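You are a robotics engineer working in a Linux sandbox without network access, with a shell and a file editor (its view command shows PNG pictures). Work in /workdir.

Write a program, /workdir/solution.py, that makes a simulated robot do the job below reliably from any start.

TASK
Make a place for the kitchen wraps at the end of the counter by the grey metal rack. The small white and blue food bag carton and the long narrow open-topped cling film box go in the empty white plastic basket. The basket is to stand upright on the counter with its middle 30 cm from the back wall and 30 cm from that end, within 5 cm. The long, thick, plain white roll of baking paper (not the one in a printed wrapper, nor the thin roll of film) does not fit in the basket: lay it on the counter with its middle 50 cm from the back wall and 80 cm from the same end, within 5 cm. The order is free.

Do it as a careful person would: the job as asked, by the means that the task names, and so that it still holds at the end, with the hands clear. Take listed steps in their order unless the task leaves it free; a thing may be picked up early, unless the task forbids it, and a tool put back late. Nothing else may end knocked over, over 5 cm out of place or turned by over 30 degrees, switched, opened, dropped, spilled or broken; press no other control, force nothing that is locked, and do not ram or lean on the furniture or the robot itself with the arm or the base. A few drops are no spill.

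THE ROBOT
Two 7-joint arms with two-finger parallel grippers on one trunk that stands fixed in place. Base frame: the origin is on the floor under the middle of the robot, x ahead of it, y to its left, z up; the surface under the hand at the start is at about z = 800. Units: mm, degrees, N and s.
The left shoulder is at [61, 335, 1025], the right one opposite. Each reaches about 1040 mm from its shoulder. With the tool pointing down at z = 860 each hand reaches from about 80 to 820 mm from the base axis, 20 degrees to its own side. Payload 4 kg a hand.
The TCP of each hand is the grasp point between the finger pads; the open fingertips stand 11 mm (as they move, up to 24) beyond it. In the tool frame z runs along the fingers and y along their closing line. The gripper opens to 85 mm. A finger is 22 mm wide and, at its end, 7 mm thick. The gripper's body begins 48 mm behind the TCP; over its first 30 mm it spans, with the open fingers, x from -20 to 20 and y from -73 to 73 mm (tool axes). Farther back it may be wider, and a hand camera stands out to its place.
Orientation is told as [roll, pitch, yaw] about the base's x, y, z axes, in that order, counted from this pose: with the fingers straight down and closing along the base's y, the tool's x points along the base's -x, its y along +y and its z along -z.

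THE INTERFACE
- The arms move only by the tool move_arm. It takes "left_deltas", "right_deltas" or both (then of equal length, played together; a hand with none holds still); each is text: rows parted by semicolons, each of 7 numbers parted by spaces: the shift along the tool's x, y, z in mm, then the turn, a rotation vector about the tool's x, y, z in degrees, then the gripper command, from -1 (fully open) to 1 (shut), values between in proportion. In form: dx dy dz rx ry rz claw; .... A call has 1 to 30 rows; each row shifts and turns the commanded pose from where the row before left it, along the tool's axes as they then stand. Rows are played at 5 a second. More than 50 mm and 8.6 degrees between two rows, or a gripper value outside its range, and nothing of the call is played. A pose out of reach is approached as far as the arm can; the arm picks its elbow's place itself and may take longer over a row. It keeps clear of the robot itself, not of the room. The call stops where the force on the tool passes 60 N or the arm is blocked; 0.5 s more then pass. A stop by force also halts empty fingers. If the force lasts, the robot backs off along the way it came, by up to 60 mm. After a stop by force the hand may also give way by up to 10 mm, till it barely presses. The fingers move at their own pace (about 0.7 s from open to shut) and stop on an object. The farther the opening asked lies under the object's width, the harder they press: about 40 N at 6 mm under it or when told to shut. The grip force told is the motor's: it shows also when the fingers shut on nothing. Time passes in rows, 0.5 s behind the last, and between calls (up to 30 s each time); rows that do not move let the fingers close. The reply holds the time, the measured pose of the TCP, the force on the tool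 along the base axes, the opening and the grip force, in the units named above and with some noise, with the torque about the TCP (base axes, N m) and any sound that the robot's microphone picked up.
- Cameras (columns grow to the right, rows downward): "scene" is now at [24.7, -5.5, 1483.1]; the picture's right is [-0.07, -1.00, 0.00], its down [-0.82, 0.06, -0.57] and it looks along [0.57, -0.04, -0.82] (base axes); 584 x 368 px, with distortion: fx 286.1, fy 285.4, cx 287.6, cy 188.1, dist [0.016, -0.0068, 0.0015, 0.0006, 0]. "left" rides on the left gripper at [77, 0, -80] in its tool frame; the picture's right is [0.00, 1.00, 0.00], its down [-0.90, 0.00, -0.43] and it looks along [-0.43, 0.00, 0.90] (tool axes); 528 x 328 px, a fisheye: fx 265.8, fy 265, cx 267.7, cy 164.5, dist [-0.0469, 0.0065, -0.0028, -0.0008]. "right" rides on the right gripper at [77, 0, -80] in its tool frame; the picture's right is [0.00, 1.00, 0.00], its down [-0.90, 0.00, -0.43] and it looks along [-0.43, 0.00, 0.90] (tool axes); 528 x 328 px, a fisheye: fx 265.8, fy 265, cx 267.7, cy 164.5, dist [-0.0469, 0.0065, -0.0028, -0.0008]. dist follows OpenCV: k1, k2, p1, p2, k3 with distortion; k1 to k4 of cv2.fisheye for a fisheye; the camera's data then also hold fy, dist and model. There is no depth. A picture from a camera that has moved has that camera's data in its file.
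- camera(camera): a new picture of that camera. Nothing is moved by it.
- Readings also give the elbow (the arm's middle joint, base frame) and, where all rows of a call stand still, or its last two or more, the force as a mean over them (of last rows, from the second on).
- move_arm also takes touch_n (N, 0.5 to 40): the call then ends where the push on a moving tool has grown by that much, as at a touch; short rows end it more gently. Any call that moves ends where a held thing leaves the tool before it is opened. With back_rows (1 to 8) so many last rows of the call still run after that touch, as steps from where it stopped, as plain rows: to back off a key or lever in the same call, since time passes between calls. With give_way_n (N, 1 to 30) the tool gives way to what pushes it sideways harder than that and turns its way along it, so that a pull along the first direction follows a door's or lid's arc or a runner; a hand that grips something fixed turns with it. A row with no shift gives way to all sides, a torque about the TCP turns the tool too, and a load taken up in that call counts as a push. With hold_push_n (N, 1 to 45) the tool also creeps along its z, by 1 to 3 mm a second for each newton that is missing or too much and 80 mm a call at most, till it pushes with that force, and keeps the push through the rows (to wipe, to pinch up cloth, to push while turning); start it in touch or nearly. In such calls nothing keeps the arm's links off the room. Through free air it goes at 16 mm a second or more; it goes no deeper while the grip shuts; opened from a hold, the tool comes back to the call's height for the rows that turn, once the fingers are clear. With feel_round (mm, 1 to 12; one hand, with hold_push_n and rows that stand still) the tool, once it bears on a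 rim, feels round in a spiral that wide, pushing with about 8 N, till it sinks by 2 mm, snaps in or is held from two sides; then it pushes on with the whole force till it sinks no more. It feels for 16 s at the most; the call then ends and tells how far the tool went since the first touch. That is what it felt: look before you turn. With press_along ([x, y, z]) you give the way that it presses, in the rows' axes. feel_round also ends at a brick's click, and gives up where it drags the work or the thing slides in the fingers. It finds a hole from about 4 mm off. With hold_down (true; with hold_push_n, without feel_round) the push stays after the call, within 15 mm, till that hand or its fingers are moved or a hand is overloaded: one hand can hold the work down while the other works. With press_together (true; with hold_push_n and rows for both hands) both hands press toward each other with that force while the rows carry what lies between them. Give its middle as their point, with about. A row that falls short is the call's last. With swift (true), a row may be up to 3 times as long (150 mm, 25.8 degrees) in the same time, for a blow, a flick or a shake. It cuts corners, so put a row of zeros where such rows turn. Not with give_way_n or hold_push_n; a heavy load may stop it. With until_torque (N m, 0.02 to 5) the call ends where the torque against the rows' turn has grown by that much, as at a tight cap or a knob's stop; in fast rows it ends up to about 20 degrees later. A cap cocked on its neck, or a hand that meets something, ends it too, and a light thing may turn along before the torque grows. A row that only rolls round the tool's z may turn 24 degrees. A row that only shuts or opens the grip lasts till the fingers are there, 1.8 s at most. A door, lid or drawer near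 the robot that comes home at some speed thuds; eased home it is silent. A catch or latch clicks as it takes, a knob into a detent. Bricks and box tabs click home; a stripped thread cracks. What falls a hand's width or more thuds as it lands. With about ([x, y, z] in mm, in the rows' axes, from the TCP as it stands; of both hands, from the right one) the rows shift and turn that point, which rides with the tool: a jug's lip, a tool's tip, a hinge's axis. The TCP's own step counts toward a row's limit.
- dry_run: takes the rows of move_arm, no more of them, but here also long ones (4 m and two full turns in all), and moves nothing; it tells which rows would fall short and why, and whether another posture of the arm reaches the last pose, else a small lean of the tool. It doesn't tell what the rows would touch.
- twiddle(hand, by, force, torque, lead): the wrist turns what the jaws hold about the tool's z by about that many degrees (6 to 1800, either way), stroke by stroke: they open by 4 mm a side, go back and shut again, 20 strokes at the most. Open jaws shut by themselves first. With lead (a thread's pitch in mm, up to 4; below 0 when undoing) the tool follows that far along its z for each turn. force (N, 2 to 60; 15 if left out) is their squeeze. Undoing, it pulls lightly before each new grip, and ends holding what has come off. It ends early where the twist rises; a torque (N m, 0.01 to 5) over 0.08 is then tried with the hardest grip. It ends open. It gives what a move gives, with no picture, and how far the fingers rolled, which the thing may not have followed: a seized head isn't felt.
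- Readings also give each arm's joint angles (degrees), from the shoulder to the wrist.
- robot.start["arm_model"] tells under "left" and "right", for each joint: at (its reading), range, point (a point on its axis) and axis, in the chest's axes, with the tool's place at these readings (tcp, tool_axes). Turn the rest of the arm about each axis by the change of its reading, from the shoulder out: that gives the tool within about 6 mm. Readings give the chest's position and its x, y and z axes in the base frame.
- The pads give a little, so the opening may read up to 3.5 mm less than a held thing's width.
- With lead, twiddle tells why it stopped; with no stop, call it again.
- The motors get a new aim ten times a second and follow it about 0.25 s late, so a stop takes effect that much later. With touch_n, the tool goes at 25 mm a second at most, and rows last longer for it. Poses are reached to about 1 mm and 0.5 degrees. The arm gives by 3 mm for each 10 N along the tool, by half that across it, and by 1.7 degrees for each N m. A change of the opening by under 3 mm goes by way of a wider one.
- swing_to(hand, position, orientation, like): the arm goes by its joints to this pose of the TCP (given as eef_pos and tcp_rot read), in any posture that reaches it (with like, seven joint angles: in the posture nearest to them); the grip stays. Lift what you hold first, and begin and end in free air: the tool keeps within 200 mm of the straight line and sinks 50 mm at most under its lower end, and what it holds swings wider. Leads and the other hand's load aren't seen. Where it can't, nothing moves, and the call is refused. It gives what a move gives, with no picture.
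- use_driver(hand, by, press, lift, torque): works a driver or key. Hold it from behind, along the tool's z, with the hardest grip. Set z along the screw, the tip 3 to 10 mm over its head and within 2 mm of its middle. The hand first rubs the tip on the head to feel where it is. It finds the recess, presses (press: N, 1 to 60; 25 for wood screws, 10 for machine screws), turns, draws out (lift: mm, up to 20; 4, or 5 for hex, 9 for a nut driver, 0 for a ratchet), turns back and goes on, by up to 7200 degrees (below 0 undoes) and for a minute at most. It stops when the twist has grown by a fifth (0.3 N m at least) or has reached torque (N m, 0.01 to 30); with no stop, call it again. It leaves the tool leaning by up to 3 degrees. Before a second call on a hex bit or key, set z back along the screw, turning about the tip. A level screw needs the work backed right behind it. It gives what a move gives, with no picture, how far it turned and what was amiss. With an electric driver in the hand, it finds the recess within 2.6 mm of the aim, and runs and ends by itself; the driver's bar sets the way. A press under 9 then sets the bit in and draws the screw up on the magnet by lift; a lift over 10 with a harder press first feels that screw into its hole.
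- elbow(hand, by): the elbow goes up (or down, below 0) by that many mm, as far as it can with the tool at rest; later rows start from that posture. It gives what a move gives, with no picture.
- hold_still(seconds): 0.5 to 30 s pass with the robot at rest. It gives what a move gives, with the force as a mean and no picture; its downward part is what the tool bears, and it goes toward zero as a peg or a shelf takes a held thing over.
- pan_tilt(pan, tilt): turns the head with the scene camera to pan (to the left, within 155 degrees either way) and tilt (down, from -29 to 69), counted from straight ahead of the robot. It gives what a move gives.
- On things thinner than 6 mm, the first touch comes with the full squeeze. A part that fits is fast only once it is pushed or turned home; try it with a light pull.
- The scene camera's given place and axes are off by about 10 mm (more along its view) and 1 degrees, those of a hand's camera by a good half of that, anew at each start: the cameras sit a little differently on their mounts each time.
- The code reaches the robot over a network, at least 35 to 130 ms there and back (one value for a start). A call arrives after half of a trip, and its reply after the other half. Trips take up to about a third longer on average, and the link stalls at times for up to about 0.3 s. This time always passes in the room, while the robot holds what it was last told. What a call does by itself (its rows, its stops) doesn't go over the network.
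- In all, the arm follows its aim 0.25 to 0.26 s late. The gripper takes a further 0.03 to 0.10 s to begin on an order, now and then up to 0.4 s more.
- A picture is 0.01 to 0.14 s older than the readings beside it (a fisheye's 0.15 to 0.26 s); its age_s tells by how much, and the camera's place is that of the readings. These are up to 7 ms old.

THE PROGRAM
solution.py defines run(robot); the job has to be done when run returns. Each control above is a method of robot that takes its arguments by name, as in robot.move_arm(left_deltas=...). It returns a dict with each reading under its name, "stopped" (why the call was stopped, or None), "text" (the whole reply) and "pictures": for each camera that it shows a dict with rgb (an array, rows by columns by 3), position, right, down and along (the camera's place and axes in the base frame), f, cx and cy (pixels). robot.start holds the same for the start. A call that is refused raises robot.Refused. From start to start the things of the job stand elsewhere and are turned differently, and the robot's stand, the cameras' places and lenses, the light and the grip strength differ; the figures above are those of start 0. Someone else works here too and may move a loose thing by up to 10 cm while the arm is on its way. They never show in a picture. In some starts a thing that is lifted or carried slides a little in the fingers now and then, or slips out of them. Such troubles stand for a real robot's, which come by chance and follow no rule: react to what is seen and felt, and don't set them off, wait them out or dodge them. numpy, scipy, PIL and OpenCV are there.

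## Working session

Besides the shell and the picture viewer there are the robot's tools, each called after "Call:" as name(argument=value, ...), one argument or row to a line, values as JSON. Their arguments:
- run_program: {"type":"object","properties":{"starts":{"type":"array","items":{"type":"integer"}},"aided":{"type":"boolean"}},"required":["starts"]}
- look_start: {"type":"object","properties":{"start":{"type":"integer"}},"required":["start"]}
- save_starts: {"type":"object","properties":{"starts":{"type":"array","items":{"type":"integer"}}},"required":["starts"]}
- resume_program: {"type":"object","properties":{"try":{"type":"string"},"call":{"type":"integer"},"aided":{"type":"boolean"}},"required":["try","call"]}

Start 0 reads:
time_s: 0.0
left_eef_pos: [346.4, 147.5, 1161.7]
left_tcp_rot: [0.0, 0.0, 0.0]
left_contact_force: [1.1, 0.1, 1.0]
left_ft_torque: [0.0, 0.0, -0.01]
left_opening: 85.1
left_grasp_force: 0.0
left_joint angles: [11.9, 4.5, -22.6, 81.0, 1.7, 94.8, 145.7]
left_elbow: [90.5, 328.5, 1444.9]
right_eef_pos: [431.4, -159.9, 1098.2]
right_tcp_rot: [0.1, -0.1, 0.0]
right_contact_force: [0.3, -0.5, -0.2]
right_ft_torque: [-0.01, -0.02, 0.0]
right_opening: 85.1
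right_grasp_force: 0.1
right_joint angles: [-8.0, 18.2, -45.8, 80.8, 13.0, 86.3, 142.8]
right_elbow: [187.7, -354.4, 1424.2]
chest position: [-0.0, -0.0, 1024.9]
chest axes: [[1.0, 0.0, 0.0], [0.0, 1.0, 0.0], [0.0, 0.0, 1.0]]
head pan, tilt: [-3.9, 54.9]
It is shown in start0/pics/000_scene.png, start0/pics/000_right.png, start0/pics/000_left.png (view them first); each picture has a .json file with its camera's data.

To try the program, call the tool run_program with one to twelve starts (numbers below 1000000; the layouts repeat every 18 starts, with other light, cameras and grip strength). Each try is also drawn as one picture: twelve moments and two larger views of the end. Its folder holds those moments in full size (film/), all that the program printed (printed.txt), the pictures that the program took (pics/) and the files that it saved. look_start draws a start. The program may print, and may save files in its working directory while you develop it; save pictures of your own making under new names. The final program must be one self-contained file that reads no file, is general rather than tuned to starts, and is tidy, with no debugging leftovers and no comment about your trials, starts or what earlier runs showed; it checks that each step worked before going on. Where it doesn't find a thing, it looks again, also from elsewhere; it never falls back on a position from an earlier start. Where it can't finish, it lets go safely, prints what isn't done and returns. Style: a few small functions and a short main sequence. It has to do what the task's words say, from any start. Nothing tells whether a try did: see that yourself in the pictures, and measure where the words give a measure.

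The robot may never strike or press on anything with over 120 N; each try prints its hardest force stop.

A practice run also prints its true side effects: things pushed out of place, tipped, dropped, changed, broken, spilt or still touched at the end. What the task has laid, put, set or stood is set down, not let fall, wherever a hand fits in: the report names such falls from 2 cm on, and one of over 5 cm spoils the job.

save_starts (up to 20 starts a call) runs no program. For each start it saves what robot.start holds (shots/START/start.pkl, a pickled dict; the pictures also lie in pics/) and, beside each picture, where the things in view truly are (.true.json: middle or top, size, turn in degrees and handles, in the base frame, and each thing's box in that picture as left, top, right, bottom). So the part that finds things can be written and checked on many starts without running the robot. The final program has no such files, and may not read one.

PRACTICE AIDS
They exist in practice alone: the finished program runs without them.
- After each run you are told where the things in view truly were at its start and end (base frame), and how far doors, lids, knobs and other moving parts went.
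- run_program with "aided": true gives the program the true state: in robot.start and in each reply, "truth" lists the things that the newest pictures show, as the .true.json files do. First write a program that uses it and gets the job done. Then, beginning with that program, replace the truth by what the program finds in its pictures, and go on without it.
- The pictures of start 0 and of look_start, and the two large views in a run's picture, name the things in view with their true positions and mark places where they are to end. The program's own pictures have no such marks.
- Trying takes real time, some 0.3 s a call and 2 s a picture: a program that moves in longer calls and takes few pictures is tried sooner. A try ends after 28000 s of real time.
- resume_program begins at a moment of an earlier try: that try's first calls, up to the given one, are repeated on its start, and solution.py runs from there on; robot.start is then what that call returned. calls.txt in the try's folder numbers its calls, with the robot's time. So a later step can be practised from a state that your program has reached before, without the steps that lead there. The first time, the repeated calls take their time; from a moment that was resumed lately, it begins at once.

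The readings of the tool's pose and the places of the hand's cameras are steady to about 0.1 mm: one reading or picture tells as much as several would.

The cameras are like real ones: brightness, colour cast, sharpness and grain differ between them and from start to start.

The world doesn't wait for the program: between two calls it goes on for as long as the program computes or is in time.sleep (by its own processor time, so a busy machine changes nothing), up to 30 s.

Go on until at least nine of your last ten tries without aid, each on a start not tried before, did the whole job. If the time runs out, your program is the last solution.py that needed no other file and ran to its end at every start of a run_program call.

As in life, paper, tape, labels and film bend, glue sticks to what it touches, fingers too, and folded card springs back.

```bash
cd /workdir; ls -laR . | head -50; cat start0/pics/*.json; nproc; free -g
```

```text
.:
total 16
drwxr-xr-x  4 agent agent 4096 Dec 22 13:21 .
drwxr-xr-x 22 root  root  4096 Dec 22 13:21 ..
drwxr-xr-x  2 agent agent 4096 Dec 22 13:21 pics
drwxr-xr-x  3 agent agent 4096 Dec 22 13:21 start0

./pics:
total 8
drwxr-xr-x 2 agent agent 4096 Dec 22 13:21 .
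drwxr-xr-x 4 agent agent 4096 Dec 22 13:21 ..

./start0:
total 12
drwxr-xr-x 3 agent agent 4096 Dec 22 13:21 .
drwxr-xr-x 4 agent agent 4096 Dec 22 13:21 ..
drwxr-xr-x 2 agent agent 4096 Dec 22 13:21 pics

./start0/pics:
total 792
drwxr-xr-x 2 agent agent   4096 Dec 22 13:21 .
drwxr-xr-x 3 agent agent   4096 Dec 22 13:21 ..
-rw-r--r-- 1 agent agent    271 Jan  1  1970 000_left.json
-rw-r--r-- 1 agent agent 241136 Jan  1  1970 000_left.png
-rw-r--r-- 1 agent agent    271 Jan  1  1970 000_right.json
-rw-r--r-- 1 agent agent 260322 Jan  1  1970 000_right.png
-rw-r--r-- 1 agent agent    272 Jan  1  1970 000_scene.json
-rw-r--r-- 1 agent agent 285667 Jan  1  1970 000_scene.png
{"position": [270.4, 146.6, 1240.9], "right": [0.0006, 1.0, 0.0015], "down": [0.9026, -0.0012, 0.4305], "along": [0.4305, 0.0011, -0.9026], "f": 265.8, "cx": 267.7, "cy": 164.5, "fy": 265.0, "dist": [-0.0469, 0.0065, -0.0028, -0.0008], "model": "fisheye", "age_s": 0.197}{"position": [353.9, -160.2, 1178.3], "right": [0.0008, 1.0, 0.0025], "down": [0.9022, -0.0018, 0.4314], "along": [0.4314, 0.002, -0.9022], "f": 265.8, "cx": 267.7, "cy": 164.5, "fy": 265.0, "dist": [-0.0469, 0.0065, -0.0028, -0.0008], "model": "fisheye", "age_s": 0.206}{"position": [24.7, -5.5, 1483.1], "right": [-0.0685, -0.9977, 0.0], "down": [-0.8165, 0.0561, -0.5746], "along": [0.5733, -0.0394, -0.8184], "f": 286.1, "cx": 287.6, "cy": 188.1, "fy": 285.4, "dist": [0.016, -0.0068, 0.0015, 0.0006, 0], "model": "radial", "age_s": 0.127}2
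               total        used        free      shared  buff/cache   available
Mem:               3           0           3           0           0           3
Swap:              0           0           0
```

View /workdir/start0/pics/000_scene.png

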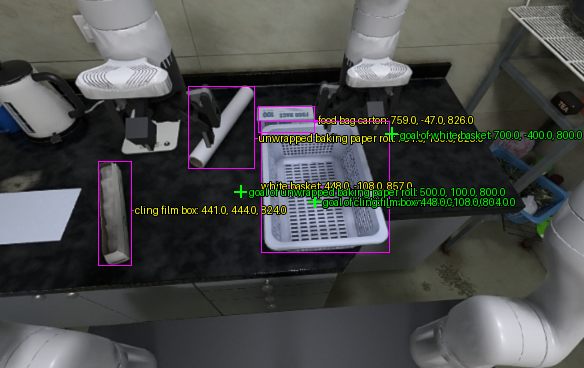

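View /workdir/start0/pics/000_right.png

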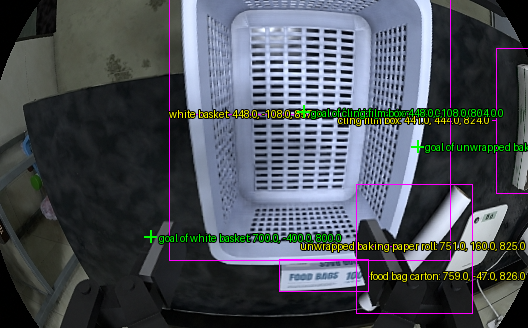

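View /workdir/start0/pics/000_left.png

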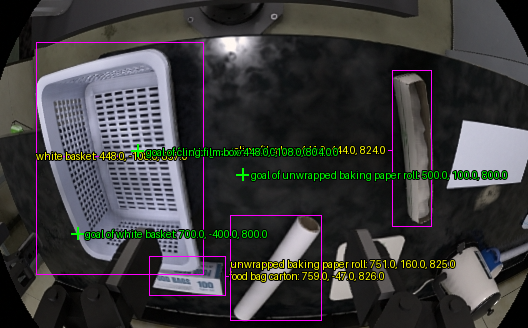

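Call:
save_starts(
  starts=[0,1,2,3,4,5,6,7,8,9,10,11,12,13,14,15,16,17],
)

```text
shots/0: start.pkl, pics/000_scene.true.json, pics/000_right.true.json, pics/000_left.true.json
shots/1: start.pkl, pics/000_scene.true.json, pics/000_right.true.json, pics/000_left.true.json
shots/2: start.pkl, pics/000_scene.true.json, pics/000_right.true.json, pics/000_left.true.json
shots/3: start.pkl, pics/000_scene.true.json, pics/000_right.true.json, pics/000_left.true.json
shots/4: start.pkl, pics/000_scene.true.json, pics/000_right.true.json, pics/000_left.true.json
shots/5: start.pkl, pics/000_scene.true.json, pics/000_right.true.json, pics/000_left.true.json
shots/6: start.pkl, pics/000_scene.true.json, pics/000_right.true.json, pics/000_left.true.json
shots/7: start.pkl, pics/000_scene.true.json, pics/000_right.true.json, pics/000_left.true.json
shots/8: start.pkl, pics/000_scene.true.json, pics/000_right.true.json, pics/000_left.true.json
shots/9: start.pkl, pics/000_scene.true.json, pics/000_right.true.json, pics/000_left.true.json
shots/10: start.pkl, pics/000_scene.true.json, pics/000_right.true.json, pics/000_left.true.json
shots/11: start.pkl, pics/000_scene.true.json, pics/000_right.true.json, pics/000_left.true.json
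shots/12: start.pkl, pics/000_scene.true.json, pics/000_right.true.json, pics/000_left.true.json
shots/13: start.pkl, pics/000_scene.true.json, pics/000_right.true.json, pics/000_left.true.json
shots/14: start.pkl, pics/000_scene.true.json, pics/000_right.true.json, pics/000_left.true.json
shots/15: start.pkl, pics/000_scene.true.json, pics/000_right.true.json, pics/000_left.true.json
shots/16: start.pkl, pics/000_scene.true.json, pics/000_right.true.json, pics/000_left.true.json
shots/17: start.pkl, pics/000_scene.true.json, pics/000_right.true.json, pics/000_left.true.json
```

Call:
look_start(
  start=1,
)

```text
time_s: 0.0
left_eef_pos: [429.9, 332.9, 1096.9]
left_tcp_rot: [0.0, -0.1, 0.0]
left_contact_force: [0.1, -0.9, 0.0]
left_ft_torque: [0.02, 0.01, 0.01]
left_opening: 85.6
left_grasp_force: 0.0
left_joint angles: [120.7, -37.4, 77.7, 90.2, 36.7, 97.2, 139.3]
left_elbow: [193.6, 541.6, 1363.9]
right_eef_pos: [365.3, -89.5, 1182.4]
right_tcp_rot: [0.0, 0.0, 0.0]
right_contact_force: [-0.5, -0.2, -0.6]
right_ft_torque: [0.02, -0.01, -0.02]
right_opening: 85.1
right_grasp_force: 0.0
right_joint angles: [37.6, 10.8, -0.6, 69.3, 0.1, 99.8, 141.9]
right_elbow: [125.3, -286.0, 1438.2]
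chest position: [-0.1, 0.0, 1024.8]
chest axes: [[1.0, -0.0002, 0.0], [0.0002, 1.0, 0.0], [0.0, 0.0, 1.0]]
head pan, tilt: [4.2, 52.2]
pictures: runs/002_start1/pics/000_scene.png, runs/002_start1/pics/000_right.png, runs/002_start1/pics/000_left.png
```

```bash
cd /workdir; ls shots/0 shots/0/pics; cat shots/0/pics/000_scene.true.json; echo; cat shots/1/pics/000_scene.true.json; python3 -c "
import pickle
d=pickle.load(open('shots/0/start.pkl','rb'))
for k,v in d.items():
    if k!='pictures': print(k,repr(v))
print({k:{kk:(vv if kk!='rgb' else vv.shape) for kk,vv in v.items()} for k,v in d['pictures'].items()})
import cv2,scipy,numpy,sys; print(cv2.__version__,scipy.__version__,numpy.__version__,sys.version)
"; pip list 2>/dev/null
```

```text
shots/0:
pics
start.pkl

shots/0/pics:
000_left.json
000_left.png
000_left.true.json
000_right.json
000_right.png
000_right.true.json
000_scene.json
000_scene.png
000_scene.true.json
{"time_s": 0.0, "things": [{"name": "food bag carton", "centre": [759.0, -47.0, 826.0], "size": [184.0, 64.0, 53.0], "yaw": 89.0, "tilt": 0, "foot_top_z": [800.0, 853.0], "box": [258, 106, 314, 132]}, {"name": "white basket", "top": [448.0, -108.0, 804.0], "size": [300.0, 190.0], "yaw": 0.0}, {"name": "cling film box", "centre": [441.0, 444.0, 824.0], "size": [312.0, 48.0, 48.0], "yaw": 19.0, "tilt": 0, "foot_top_z": [800.0, 848.0], "box": [98, 161, 131, 265]}, {"name": "white basket", "centre": [448.0, -108.0, 857.0], "size": [385.0, 275.0, 115.0], "yaw": 0.0, "tilt": 0, "foot_top_z": [800.0, 915.0], "box": [261, 121, 389, 252]}, {"name": "counter end", "top": [680.0, -450.0, 800.0], "size": [440.0, 540.0], "yaw": -90.0}, {"name": "unwrapped baking paper roll", "centre": [751.0, 160.0, 825.0], "size": [360.0, 51.0, 51.0], "yaw": -25.0, "tilt": 0,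 "foot_top_z": [800.0, 851.0], "box": [188, 86, 254, 168]}, {"name": "black counter", "top": [610.0, 440.0, 800.0], "size": [1240.0, 710.0], "yaw": -90.0}]}
{"time_s": 0.0, "things": [{"name": "food bag carton", "centre": [843.0, 126.0, 826.0], "size": [184.0, 64.0, 53.0], "yaw": 81.0, "tilt": 0, "foot_top_z": [800.0, 853.0], "box": [251, 116, 297, 142]}, {"name": "white basket", "top": [417.0, 136.0, 804.0], "size": [300.0, 190.0], "yaw": -84.0}, {"name": "cling film box", "centre": [530.0, 468.0, 824.0], "size": [312.0, 48.0, 48.0], "yaw": -148.0, "tilt": 0, "foot_top_z": [800.0, 848.0], "box": [153, 148, 183, 219]}, {"name": "white basket", "centre": [417.0, 136.0, 857.0], "size": [385.0, 275.0, 115.0], "yaw": -84.0, "tilt": 0, "foot_top_z": [800.0, 915.0], "box": [175, 163, 323, 249]}, {"name": "counter end", "top": [730.0, -400.0, 800.0], "size": [440.0, 540.0], "yaw": -90.0}, {"name": "unwrapped baking paper roll", "centre": [697.0, 156.0, 825.0], "size": [360.0, 51.0, 51.0], "yaw": 72.0, "tilt": 0, "foot_top_z": [800.0, 851.0], "box": [219, 134, 307, 163]}, {"name": "black counter", "top": [660.0, 490.0, 800.0], "size": [1240.0, 710.0], "yaw": -90.0}]}stopped None
text 'time_s: 0.0\nleft_eef_pos: [346.4, 147.5, 1161.7]\nleft_tcp_rot: [0.0, 0.0, 0.0]\nleft_contact_force: [1.1, 0.1, 1.0]\nleft_ft_torque: [0.0, 0.0, -0.01]\nleft_opening: 85.1\nleft_grasp_force: 0.0\nleft_joint angles: [11.9, 4.5, -22.6, 81.0, 1.7, 94.8, 145.7]\nleft_elbow: [90.5, 328.5, 1444.9]\nright_eef_pos: [431.4, -159.9, 1098.2]\nright_tcp_rot: [0.1, -0.1, 0.0]\nright_contact_force: [0.3, -0.5, -0.2]\nright_ft_torque: [-0.01, -0.02, 0.0]\nright_opening: 85.1\nright_grasp_force: 0.1\nright_joint angles: [-8.0, 18.2, -45.8, 80.8, 13.0, 86.3, 142.8]\nright_elbow: [187.7, -354.4, 1424.2]\nchest position: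 [-0.0, -0.0, 1024.9]\nchest axes: [[1.0, 0.0, 0.0], [0.0, 1.0, 0.0], [0.0, 0.0, 1.0]]\nhead pan, tilt: [-3.9, 54.9]'
time_s 0.0
left_eef_pos [346.4, 147.5, 1161.7]
left_tcp_rot [0.0, 0.0, 0.0]
left_contact_force [1.1, 0.1, 1.0]
left_ft_torque [0.0, 0.0, -0.01]
left_opening 85.1
left_grasp_force 0.0
left_joint angles [11.9, 4.5, -22.6, 81.0, 1.7, 94.8, 145.7]
left_elbow [90.5, 328.5, 1444.9]
right_eef_pos [431.4, -159.9, 1098.2]
right_tcp_rot [0.1, -0.1, 0.0]
right_contact_force [0.3, -0.5, -0.2]
right_ft_torque [-0.01, -0.02, 0.0]
right_opening 85.1
right_grasp_force 0.1
right_joint angles [-8.0, 18.2, -45.8, 80.8, 13.0, 86.3, 142.8]
right_elbow [187.7, -354.4, 1424.2]
chest position [-0.0, -0.0, 1024.9]
chest axes [[1.0, 0.0, 0.0], [0.0, 1.0, 0.0], [0.0, 0.0, 1.0]]
head pan, tilt [-3.9, 54.9]
arm_model {'left': {'at': [11.91, 4.52, -22.61, 80.99, 1.74, 94.84, 145.68], 'range': [[-175.0, 175.0], [-126.0, 126.0], [-175.0, 175.0], [2.0, 145.0], [-175.0, 175.0], [-117.0, 117.0], [-175.0, 175.0]], 'point': [[60.0, 330.0, -128.4], [61.1, 335.3, 0.0], [78.6, 338.1, 209.7], [91.3, 329.4, 419.6], [259.2, 207.1, 437.4], [346.3, 147.4, 446.4], [346.2, 147.3, 278.9]], 'axis': [[0.0, 0.0, -1.0], [0.2065, 0.9785, 0.0], [0.0771, -0.0163, 0.9969], [0.5656, 0.8241, -0.0303], [0.823, -0.5618, 0.0844], [0.5638, 0.8259, 0.0], [0.0, 0.0, -1.0]], 'slides': [False, False, False, False, False, False, False], 'tcp': [346.2, 147.2, 136.9], 'tool_axes': [[-1.0, -0.0001, 0.0], [-0.0001, 1.0, 0.0], [0.0, 0.0, -1.0]]}, 'right': {'at': [-8.01, 18.21, -45.83, 80.79, 12.96, 86.32, 142.81], 'range': [[-175.0, 175.0], [-126.0, 126.0], [-175.0, 175.0], [2.0, 145.0], [-175.0, 175.0], [-117.0, 117.0], [-175.0, 175.0]], 'point': [[60.0, -330.0, -128.4], [59.3, -335.3, 0.0], [123.5, -350.8, 199.8], [184.9, -355.0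, 401.1], [347.0, -224.3, 389.4], [431.1, -160.3, 382.8], [431.1, -159.9, 215.3]], 'axis': [[0.0, 0.0, 1.0], [0.1394, 0.9902, 0.0], [-0.3095, 0.0436, -0.9499], [-0.5775, 0.785, 0.2241], [-0.7953, -0.603, 0.0629], [-0.6042, 0.7968, 0.0003], [-0.0009, -0.001, 1.0]], 'slides': [False, False, False, False, False, False, False], 'tcp': [431.3, -159.8, 73.3], 'tool_axes': [[-1.0, 0.0003, -0.0009], [0.0003, 1.0, 0.001], [0.0009, 0.001, -1.0]]}}
{'scene': {'position': array([  24.7,   -5.5, 1483.1]), 'right': array([-0.0685, -0.9977,  0.    ]), 'down': array([-0.8165,  0.0561, -0.5746]), 'along': array([ 0.5733, -0.0394, -0.8184]), 'f': 286.1, 'cx': 287.6, 'cy': 188.1, 'fy': 285.4, 'dist': array([ 0.016 , -0.0068,  0.0015,  0.0006,  0.    ]), 'model': 'radial', 'age_s': 0.127, 'rgb': (368, 584, 3)}, 'right': {'position': array([ 353.9, -160.2, 1178.3]), 'right': array([8.0e-04, 1.0e+00, 2.5e-03]), 'down': array([ 0.9022, -0.0018,  0.4314]), 'along': array([ 0.4314,  0.002 , -0.9022]), 'f': 265.8, 'cx': 267.7, 'cy': 164.5, 'fy': 265.0, 'dist': array([-0.0469,  0.0065, -0.0028, -0.0008]), 'model': 'fisheye', 'age_s': 0.206, 'rgb': (328, 528, 3)}, 'left': {'position': array([ 270.4,  146.6, 1240.9]), 'right': array([6.0e-04, 1.0e+00, 1.5e-03]), 'down': array([ 0.9026, -0.0012,  0.4305]), 'along': array([ 0.4305,  0.0011, -0.9026]), 'f': 265.8, 'cx': 267.7, 'cy': 164.5, 'fy': 265.0, 'dist': array([-0.0469,  0.0065, -0.0028, -0.0008]), 'model': 'fisheye', 'age_s': 0.197, 'rgb': (328, 528, 3)}}
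4.12.0 1.16.1 2.3.5 3.13.15 (main, Aug  5 2026, 12:25:43) [GCC 15.3.0]
```

View /workdir/runs/002_start1/pics/000_scene.png

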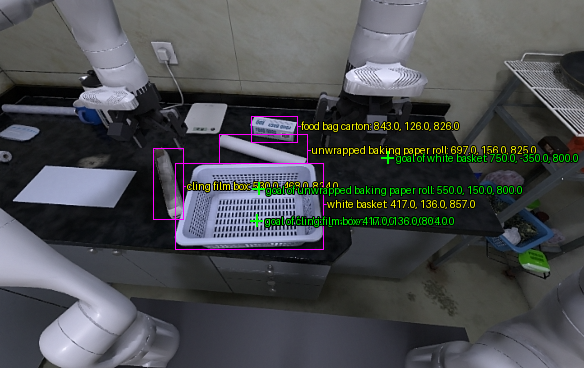

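```bash
cd /workdir; mkdir -p dev; cat > dev/survey.py <<'E'
import json,pickle,numpy as np,cv2
ims=[]
for s in range(18):
    d=pickle.load(open(f'shots/{s}/start.pkl','rb'))
    T={}
    for c in ['scene','left','right']:
        for t in json.load(open(f'shots/{s}/pics/000_{c}.true.json'))['things']:
            T[t['name']+('_top' if 'top' in t else '')]=t
    print(s,d['left_eef_pos'],d['right_eef_pos'],d['head pan, tilt'],d['chest position'])
    print('   ',d['left_joint angles'],d['right_joint angles'])
    for k,t in T.items():
        if k!='white basket_top': print('     ',k,t.get('centre',t.get('top')),t['size'],t['yaw'],t.get('tilt'))
    im=d['pictures']['scene']['rgb'][:,:,::-1].copy(); cv2.putText(im,str(s),(5,20),0,0.7,(0,255,255),2); ims.append(cv2.resize(im,(584,368)))
for i in range(3):
    cv2.imwrite(f'dev/m{i}.png',np.vstack([np.hstack(ims[i*6+j*2:i*6+j*2+2]) for j in range(3)]))
E
python3 dev/survey.py
```

```text
0 [346.4, 147.5, 1161.7] [431.4, -159.9, 1098.2] [-3.9, 54.9] [-0.0, -0.0, 1024.9]
    [11.9, 4.5, -22.6, 81.0, 1.7, 94.8, 145.7] [-8.0, 18.2, -45.8, 80.8, 13.0, 86.3, 142.8]
      food bag carton [759.0, -47.0, 826.0] [184.0, 64.0, 53.0] 89.0 0
      cling film box [441.0, 444.0, 824.0] [312.0, 48.0, 48.0] 19.0 0
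      white basket [448.0, -108.0, 857.0] [385.0, 275.0, 115.0] 0.0 0
      counter end_top [680.0, -450.0, 800.0] [440.0, 540.0] -90.0 None
      unwrapped baking paper roll [751.0, 160.0, 825.0] [360.0, 51.0, 51.0] -25.0 0
      black counter_top [610.0, 440.0, 800.0] [1240.0, 710.0] -90.0 None
1 [429.9, 332.9, 1096.9] [365.3, -89.5, 1182.4] [4.2, 52.2] [-0.1, 0.0, 1024.8]
    [120.7, -37.4, 77.7, 90.2, 36.7, 97.2, 139.3] [37.6, 10.8, -0.6, 69.3, 0.1, 99.8, 141.9]
      food bag carton [843.0, 126.0, 826.0] [184.0, 64.0, 53.0] 81.0 0
      cling film box [530.0, 468.0, 824.0] [312.0, 48.0, 48.0] -148.0 0
      white basket [417.0, 136.0, 857.0] [385.0, 275.0, 115.0] -84.0 0
      counter end_top [730.0, -400.0, 800.0] [440.0, 540.0] -90.0 None
      unwrapped baking paper roll [697.0, 156.0, 825.0] [360.0, 51.0, 51.0] 72.0 0
      black counter_top [660.0, 490.0, 800.0] [1240.0, 710.0] -90.0 None
2 [356.9, 118.9, 1162.1] [413.6, -200.9, 1114.5] [-3.5, 56.4] [-0.1, 0.0, 1024.8]
    [30.2, 7.2, -5.9, 77.5, 0.7, 95.4, 144.0] [-28.7, 19.2, -68.3, 83.1, 17.8, 89.6, 141.4]
      food bag carton [715.0, -115.0, 826.0] [184.0, 64.0, 53.0] -176.0 0
      cling film box [371.0, 356.0, 824.0] [312.0, 48.0, 48.0] -136.0 0
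      white basket [372.0, -6.0, 857.0] [385.0, 275.0, 115.0] -95.0 0
      counter end_top [630.0, -450.0, 800.0] [440.0, 540.0] -90.0 None
      unwrapped baking paper roll [733.0, 129.0, 825.0] [360.0, 51.0, 51.0] -176.0 0
      black counter_top [560.0, 440.0, 800.0] [1240.0, 710.0] -90.0 NoneTraceback (most recent call last):
  File "/workdir/dev/survey.py", line 12, in <module>
    if k!='white basket_top': print('     ',k,t.get('centre',t.get('top')),t['size'],t['yaw'],t.get('tilt'))
                                                                           ~^^^^^^^^
KeyError: 'size'
```

View /workdir/dev/m0.png

```text
The path /workdir/dev/m0.png does not exist. Please provide a valid path.
```

View /workdir/dev/m1.png

```text
The path /workdir/dev/m1.png does not exist. Please provide a valid path.
```

View /workdir/dev/m2.png

```text
The path /workdir/dev/m2.png does not exist. Please provide a valid path.
```

```bash
cd /workdir; sed -i "s/t\['size'\],t\['yaw'\],t.get('tilt'))/t.get('yaw'),t.get('tilt'),'' if 'size' in t else t)/" dev/survey.py; python3 dev/survey.py | grep -v "black counter"
```

```text
0 [346.4, 147.5, 1161.7] [431.4, -159.9, 1098.2] [-3.9, 54.9] [-0.0, -0.0, 1024.9]
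    [11.9, 4.5, -22.6, 81.0, 1.7, 94.8, 145.7] [-8.0, 18.2, -45.8, 80.8, 13.0, 86.3, 142.8]
      food bag carton [759.0, -47.0, 826.0] 89.0 0 
      cling film box [441.0, 444.0, 824.0] 19.0 0 
      white basket [448.0, -108.0, 857.0] 0.0 0 
      counter end_top [680.0, -450.0, 800.0] -90.0 None 
      unwrapped baking paper roll [751.0, 160.0, 825.0] -25.0 0 
1 [429.9, 332.9, 1096.9] [365.3, -89.5, 1182.4] [4.2, 52.2] [-0.1, 0.0, 1024.8]
    [120.7, -37.4, 77.7, 90.2, 36.7, 97.2, 139.3] [37.6, 10.8, -0.6, 69.3, 0.1, 99.8, 141.9]
      food bag carton [843.0, 126.0, 826.0] 81.0 0 
      cling film box [530.0, 468.0, 824.0] -148.0 0 
      white basket [417.0, 136.0, 857.0] -84.0 0 
      counter end_top [730.0, -400.0, 800.0] -90.0 None 
      unwrapped baking paper roll [697.0, 156.0, 825.0] 72.0 0 
2 [356.9, 118.9, 1162.1] [413.6, -200.9, 1114.5] [-3.5, 56.4] [-0.1, 0.0, 1024.8]
    [30.2, 7.2, -5.9, 77.5, 0.7, 95.4, 144.0] [-28.7, 19.2, -68.3, 83.1, 17.8, 89.6, 141.4]
      food bag carton [715.0, -115.0, 826.0] -176.0 0 
      cling film box [371.0, 356.0, 824.0] -136.0 0 
      white basket [372.0, -6.0, 857.0] -95.0 0 
      counter end_top [630.0, -450.0, 800.0] -90.0 None 
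      unwrapped baking paper roll [733.0, 129.0, 825.0] -176.0 0 
      carton flap [622.0, -122.0, 824.0] None None {'name': 'carton flap', 'centre': [622.0, -122.0, 824.0], 'handles': [[621.0, -123.0, 806.0]], 'moves': 'turns', 'axis': [-0.08, 1.0, 0.0], 'pivot': [622.0, -122.0, 853.0], 'now': 0.0, 'shut_open': [0.0, 170.0], 'box': [296, 211, 336, 232]}
3 [348.1, 142.6, 1183.0] [395.0, -235.6, 1152.0] [-9.4, 54.6] [0.0, -0.1, 1025.0]
    [28.9, 4.6, -4.4, 76.6, 0.4, 98.8, 146.8] [-43.3, 19.6, -83.5, 80.7, 19.6, 96.5, 142.5]
      food bag carton [725.0, -208.0, 826.0] -145.0 0 
      cling film box [405.0, 383.0, 824.0] -143.0 0 
      white basket [383.0, -89.0, 857.0] 63.0 0 
      counter end_top [630.0, -500.0, 800.0] -90.0 None 
      unwrapped baking paper roll [709.0, 185.0, 825.0] 0.0 0 
      carton flap [649.0, -262.0, 824.0] None None {'name': 'carton flap', 'centre': [649.0, -262.0, 824.0], 'handles': [[648.0, -262.0, 806.0]], 'moves': 'turns', 'axis': [-0.58, 0.82, 0.0], 'pivot': [649.0, -262.0, 853.0], 'now': 0.0, 'shut_open': [0.0, 170.0], 'box': [238, 214, 266, 245]}
4 [332.3, 176.7, 1189.7] [457.3, -590.8, 1071.2] [6.2, 54.4] [0.2, 0.0, 1024.9]
    [46.2, -0.1, 17.1, 80.3, 0.0, 99.8, 150.9] [-11.7, 24.5, 35.0, 74.1, -13.8, 85.6, -134.6]
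      food bag carton [655.0, -42.0, 826.0] -12.0 0 
      cling film box [381.0, 515.0, 824.0] 26.0 0 
      white basket [359.0, 50.0, 857.0] -90.0 0 
      counter end_top [680.0, -400.0, 800.0] -90.0 None 
      unwrapped baking paper roll [624.0, 285.0, 825.0] 0.0 0 
      dark tea box [678.0, -868.0, 905.0] -86.0 0 
5 [413.9, 200.2, 1149.1] [426.2, -172.5, 1125.9] [-14.1, 58.6] [-0.0, 0.1, 1024.7]
    [-21.4, 15.1, -56.2, 76.8, 12.5, 94.5, 147.2] [0.2, 13.9, -30.7, 77.9, 7.0, 90.1, 149.8]
      food bag carton [739.0, -175.0, 826.0] 87.0 0 
      cling film box [485.0, 335.0, 824.0] -177.0 0 
      white basket [453.0, -43.0, 857.0] 82.0 0 
      counter end_top [730.0, -450.0, 800.0] -90.0 None 
      unwrapped baking paper roll [808.0, 134.0, 825.0] -35.0 0 
      carton flap [744.0, -82.0, 824.0] None None {'name': 'carton flap', 'centre': [744.0, -82.0, 824.0], 'handles': [[745.0, -81.0, 806.0]], 'moves': 'turns', 'axis': [1.0, -0.06, 0.0], 'pivot': [744.0, -82.0, 853.0], 'now': 0.0, 'shut_open': [0.0, 170.0]}
6 [413.7, 201.2, 1140.5] [429.7, -163.2, 1151.4] [-0.3, 59.8] [0.0, 0.1, 1025.0]
    [-8.4, 11.1, -35.7, 79.0, 6.4, 92.0, 153.4] [-0.6, 15.7, -35.2, 71.7, 9.0, 95.3, 147.3]
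      food bag carton [761.0, 96.0, 826.0] 91.0 0 
      cling film box [295.0, 442.0, 824.0] 38.0 0 
      white basket [449.0, -22.0, 857.0] 84.0 0 
      counter end_top [630.0, -450.0, 800.0] -90.0 None 
      unwrapped baking paper roll [605.0, 235.0, 825.0] 0.0 0 
      kitchen scale tare button [617.0, 340.0, 819.0] None None {'name': 'kitchen scale tare button', 'centre': [617.0, 340.0, 819.0], 'handles': [[617.0, 340.0, 821.0]], 'moves': 'slides', 'axis': [0.0, 0.0, -1.0], 'now': -0.0, 'shut_open': [0.0, 2.0], 'box': [470, 184, 475, 191]}
7 [351.1, 134.9, 1176.4] [422.8, -180.9, 1121.1] [-6.0, 51.9] [0.1, 0.0, 1024.8]
    [29.2, 5.5, -5.0, 76.9, 0.5, 97.7, 145.9] [-14.6, 16.4, -50.6, 79.6, 12.6, 89.8, 145.1]
      food bag carton [727.0, -163.0, 826.0] 119.0 0 
      cling film box [503.0, 376.0, 824.0] 114.0 0 
      white basket [400.0, -72.0, 857.0] -90.0 0 
      counter end_top [630.0, -450.0, 800.0] -90.0 None 
      unwrapped baking paper roll [729.0, 50.0, 825.0] 21.0 0 
      carton flap [682.0, -82.0, 824.0] None None {'name': 'carton flap', 'centre': [682.0, -82.0, 824.0], 'handles': [[682.0, -81.0, 806.0]], 'moves': 'turns', 'axis': [0.88, 0.48, 0.0], 'pivot': [682.0, -82.0, 853.0], 'now': 0.0, 'shut_open': [0.0, 170.0], 'box': [306, 221, 326, 260]}
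8 [381.8, 256.0, 1114.6] [432.9, -155.1, 1132.2] [7.2, 59.4] [-0.1, -0.1, 1024.8]
    [-3.5, 2.8, -17.2, 91.1, 0.8, 86.1, 166.3] [-1.1, 16.9, -37.3, 74.2, 10.1, 92.2, 145.3]
      food bag carton [787.0, -107.0, 826.0] 133.0 0 
      cling film box [355.0, 429.0, 824.0] 77.0 0 
      white basket [419.0, 49.0, 857.0] 178.0 0 
      counter end_top [680.0, -400.0, 800.0] -90.0 None 
      unwrapped baking paper roll [774.0, 312.0, 825.0] 0.0 0 
      kitchen scale tare button [645.0, 390.0, 819.0] None None {'name': 'kitchen scale tare button', 'centre': [645.0, 390.0, 819.0], 'handles': [[645.0, 390.0, 821.0]], 'moves': 'slides', 'axis': [0.0, 0.0, -1.0], 'now': -0.0, 'shut_open': [0.0, 2.0], 'box': [482, 195, 487, 201]}
      carton flap [723.0, -39.0, 824.0] None None {'name': 'carton flap', 'centre': [723.0, -39.0, 824.0], 'handles': [[723.0, -39.0, 806.0]], 'moves': 'turns', 'axis': [0.73, 0.68, 0.0], 'pivot': [723.0, -39.0, 853.0], 'now': 0.0, 'shut_open': [0.0, 170.0], 'box': [313, 228, 338, 262]}
9 [413.3, 201.5, 1095.3] [353.7, -128.3, 1184.5] [-3.4, 59.2] [0.1, -0.2, 1024.7]
    [-5.9, 10.9, -31.7, 87.1, 5.7, 83.7, 154.1] [32.1, 6.4, -2.6, 74.3, 0.3, 99.3, 145.4]
      food bag carton [634.0, -38.0, 826.0] 172.0 0 
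      cling film box [298.0, 360.0, 824.0] -136.0 0 
      white basket [352.0, -62.0, 857.0] -90.0 0 
      counter end_top [630.0, -450.0, 800.0] -90.0 None 
      unwrapped baking paper roll [460.0, 192.0, 825.0] 1.0 0 
      carton flap [542.0, -26.0, 824.0] None None {'name': 'carton flap', 'centre': [542.0, -26.0, 824.0], 'handles': [[541.0, -26.0, 806.0]], 'moves': 'turns', 'axis': [0.13, 0.99, 0.0], 'pivot': [542.0, -26.0, 853.0], 'now': 0.0, 'shut_open': [0.0, 170.0], 'box': [306, 188, 339, 198]}
      kitchen scale tare button [645.0, 340.0, 819.0] None None {'name': 'kitchen scale tare button', 'centre': [645.0, 340.0, 819.0], 'handles': [[645.0, 340.0, 821.0]], 'moves': 'slides', 'axis': [0.0, 0.0, -1.0], 'now': -0.0, 'shut_open': [0.0, 2.0]}
10 [409.3, 209.3, 1134.6] [363.6, -96.1, 1169.7] [-3.0, 51.2] [0.3, -0.0, 1024.7]
    [-2.5, 9.0, -25.9, 81.4, 3.9, 90.5, 156.9] [36.5, 9.8, -1.2, 72.9, 0.2, 97.3, 142.4]
      food bag carton [757.0, 52.0, 826.0] 98.0 0 
      cling film box [507.0, 336.0, 824.0] -167.0 0 
      white basket [469.0, -28.0, 857.0] 171.0 0 
      counter end_top [680.0, -400.0, 800.0] -90.0 None 
      unwrapped baking paper roll [633.0, 223.0, 825.0] -177.0 0 
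11 [447.2, 107.8, 1094.2] [342.4, -155.9, 1191.5] [-5.1, 57.4] [-0.1, -0.1, 1024.9]
    [11.7, 20.6, -27.4, 74.6, 9.3, 86.9, 142.0] [31.2, 3.1, -0.3, 76.7, 0.0, 100.3, 148.5]
      food bag carton [864.0, -119.0, 826.0] 161.0 0 
      cling film box [370.0, 336.0, 824.0] -106.0 0 
      white basket [458.0, -49.0, 857.0] 90.0 0 
      counter end_top [680.0, -500.0, 800.0] -90.0 None 
      unwrapped baking paper roll [646.0, 6.0, 825.0] -94.0 0 
      kitchen scale tare button [686.0, 290.0, 819.0] None None {'name': 'kitchen scale tare button', 'centre': [686.0, 290.0, 819.0], 'handles': [[686.0, 290.0, 821.0]], 'moves': 'slides', 'axis': [0.0, 0.0, -1.0], 'now': -0.0, 'shut_open': [0.0, 2.0]}
12 [441.2, 129.4, 1116.8] [391.4, -241.4, 1176.8] [-6.1, 57.0] [-0.1, -0.1, 1024.6]
    [6.4, 18.8, -31.4, 73.7, 9.7, 90.1, 143.6] [125.6, -17.1, 88.7, 79.7, 17.4, 100.1, 146.2]
      food bag carton [771.0, -66.0, 826.0] -11.0 0 
      cling film box [352.0, 375.0, 824.0] 133.0 0 
      white basket [436.0, -92.0, 857.0] -9.0 0 
      counter end_top [630.0, -500.0, 800.0] -90.0 None 
      unwrapped baking paper roll [665.0, 129.0, 825.0] 0.0 0 
      kitchen scale tare button [677.0, 234.0, 819.0] None None {'name': 'kitchen scale tare button', 'centre': [677.0, 234.0, 819.0], 'handles': [[677.0, 234.0, 821.0]], 'moves': 'slides', 'axis': [0.0, 0.0, -1.0], 'now': -0.0, 'shut_open': [0.0, 2.0], 'box': [448, 218, 454, 225]}
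13 [393.9, 236.8, 1131.7] [456.0, -59.7, 1154.8] [-0.7, 54.1] [0.0, 0.1, 1024.9]
    [-39.3, 12.4, -67.9, 84.7, 11.5, 90.5, 151.9] [26.8, 24.5, -13.6, 55.9, 5.7, 100.1, 141.7]
      food bag carton [799.0, 80.0, 826.0] 3.0 0 
      cling film box [373.0, 521.0, 824.0] 9.0 0 
      white basket [444.0, 30.0, 857.0] -151.0 0 
      counter end_top [680.0, -400.0, 800.0] -90.0 None 
      unwrapped baking paper roll [746.0, 285.0, 825.0] 0.0 0 
14 [407.0, 214.2, 1125.8] [437.1, -142.6, 1104.7] [-4.0, 55.6] [-0.1, -0.1, 1024.9]
    [-13.1, 9.8, -38.2, 83.3, 6.0, 89.0, 155.3] [3.0, 17.7, -33.3, 77.5, 9.6, 87.5, 144.6]
      food bag carton [807.0, -18.0, 826.0] 25.0 0 
      cling film box [556.0, 412.0, 824.0] -130.0 0 
      white basket [500.0, -34.0, 857.0] -90.0 0 
      counter end_top [730.0, -400.0, 800.0] -90.0 None 
      unwrapped baking paper roll [765.0, 201.0, 825.0] 0.0 0 
15 [436.2, 145.2, 1141.7] [411.5, -204.7, 1108.5] [-2.1, 55.2] [-0.3, 0.0, 1024.9]
    [8.9, 16.2, -24.7, 71.3, 6.7, 93.8, 147.7] [-32.0, 21.1, -73.7, 84.6, 20.2, 89.3, 139.1]
      food bag carton [808.0, -153.0, 826.0] -45.0 0 
      cling film box [416.0, 454.0, 824.0] 10.0 0 
      white basket [459.0, -79.0, 857.0] 98.0 0 
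      counter end_top [680.0, -500.0, 800.0] -90.0 None 
      unwrapped baking paper roll [617.0, 185.0, 825.0] 0.0 0 
      kitchen scale tare button [629.0, 291.0, 819.0] None None {'name': 'kitchen scale tare button', 'centre': [629.0, 291.0, 819.0], 'handles': [[629.0, 291.0, 821.0]], 'moves': 'slides', 'axis': [0.0, 0.0, -1.0], 'now': -0.0, 'shut_open': [0.0, 2.0], 'box': [472, 207, 478, 214]}
16 [416.4, 195.0, 1118.5] [320.8, -561.8, 1102.6] [-3.5, 52.1] [-0.2, -0.1, 1024.7]
    [-8.6, 12.1, -37.1, 82.1, 7.2, 88.2, 151.9] [-35.2, 4.8, 7.3, 91.1, -0.6, 84.2, -137.4]
      food bag carton [857.0, -146.0, 826.0] -166.0 0 
      cling film box [478.0, 426.0, 824.0] 9.0 0 
      white basket [420.0, 35.0, 857.0] 98.0 0 
      counter end_top [730.0, -450.0, 800.0] -90.0 None 
      unwrapped baking paper roll [717.0, 95.0, 825.0] 68.0 0 
      kitchen scale tare button [699.0, 340.0, 819.0] None None {'name': 'kitchen scale tare button', 'centre': [699.0, 340.0, 819.0], 'handles': [[699.0, 340.0, 821.0]], 'moves': 'slides', 'axis': [0.0, 0.0, -1.0], 'now': -0.0, 'shut_open': [0.0, 2.0], 'box': [524, 237, 528, 242]}
17 [402.5, 222.3, 1098.9] [365.7, -88.3, 1167.1] [4.3, 58.1] [0.0, -0.1, 1024.9]
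    [-30.5, 13.2, -59.9, 88.6, 11.4, 84.8, 150.3] [38.2, 10.6, 0.1, 72.4, 0.0, 97.0, 141.9]
      food bag carton [807.0, -31.0, 826.0] -10.0 0 
      cling film box [387.0, 440.0, 824.0] -119.0 0 
      white basket [440.0, 52.0, 857.0] -173.0 0 
      counter end_top [680.0, -400.0, 800.0] -90.0 None 
      unwrapped baking paper roll [754.0, 285.0, 825.0] 0.0 0 
```

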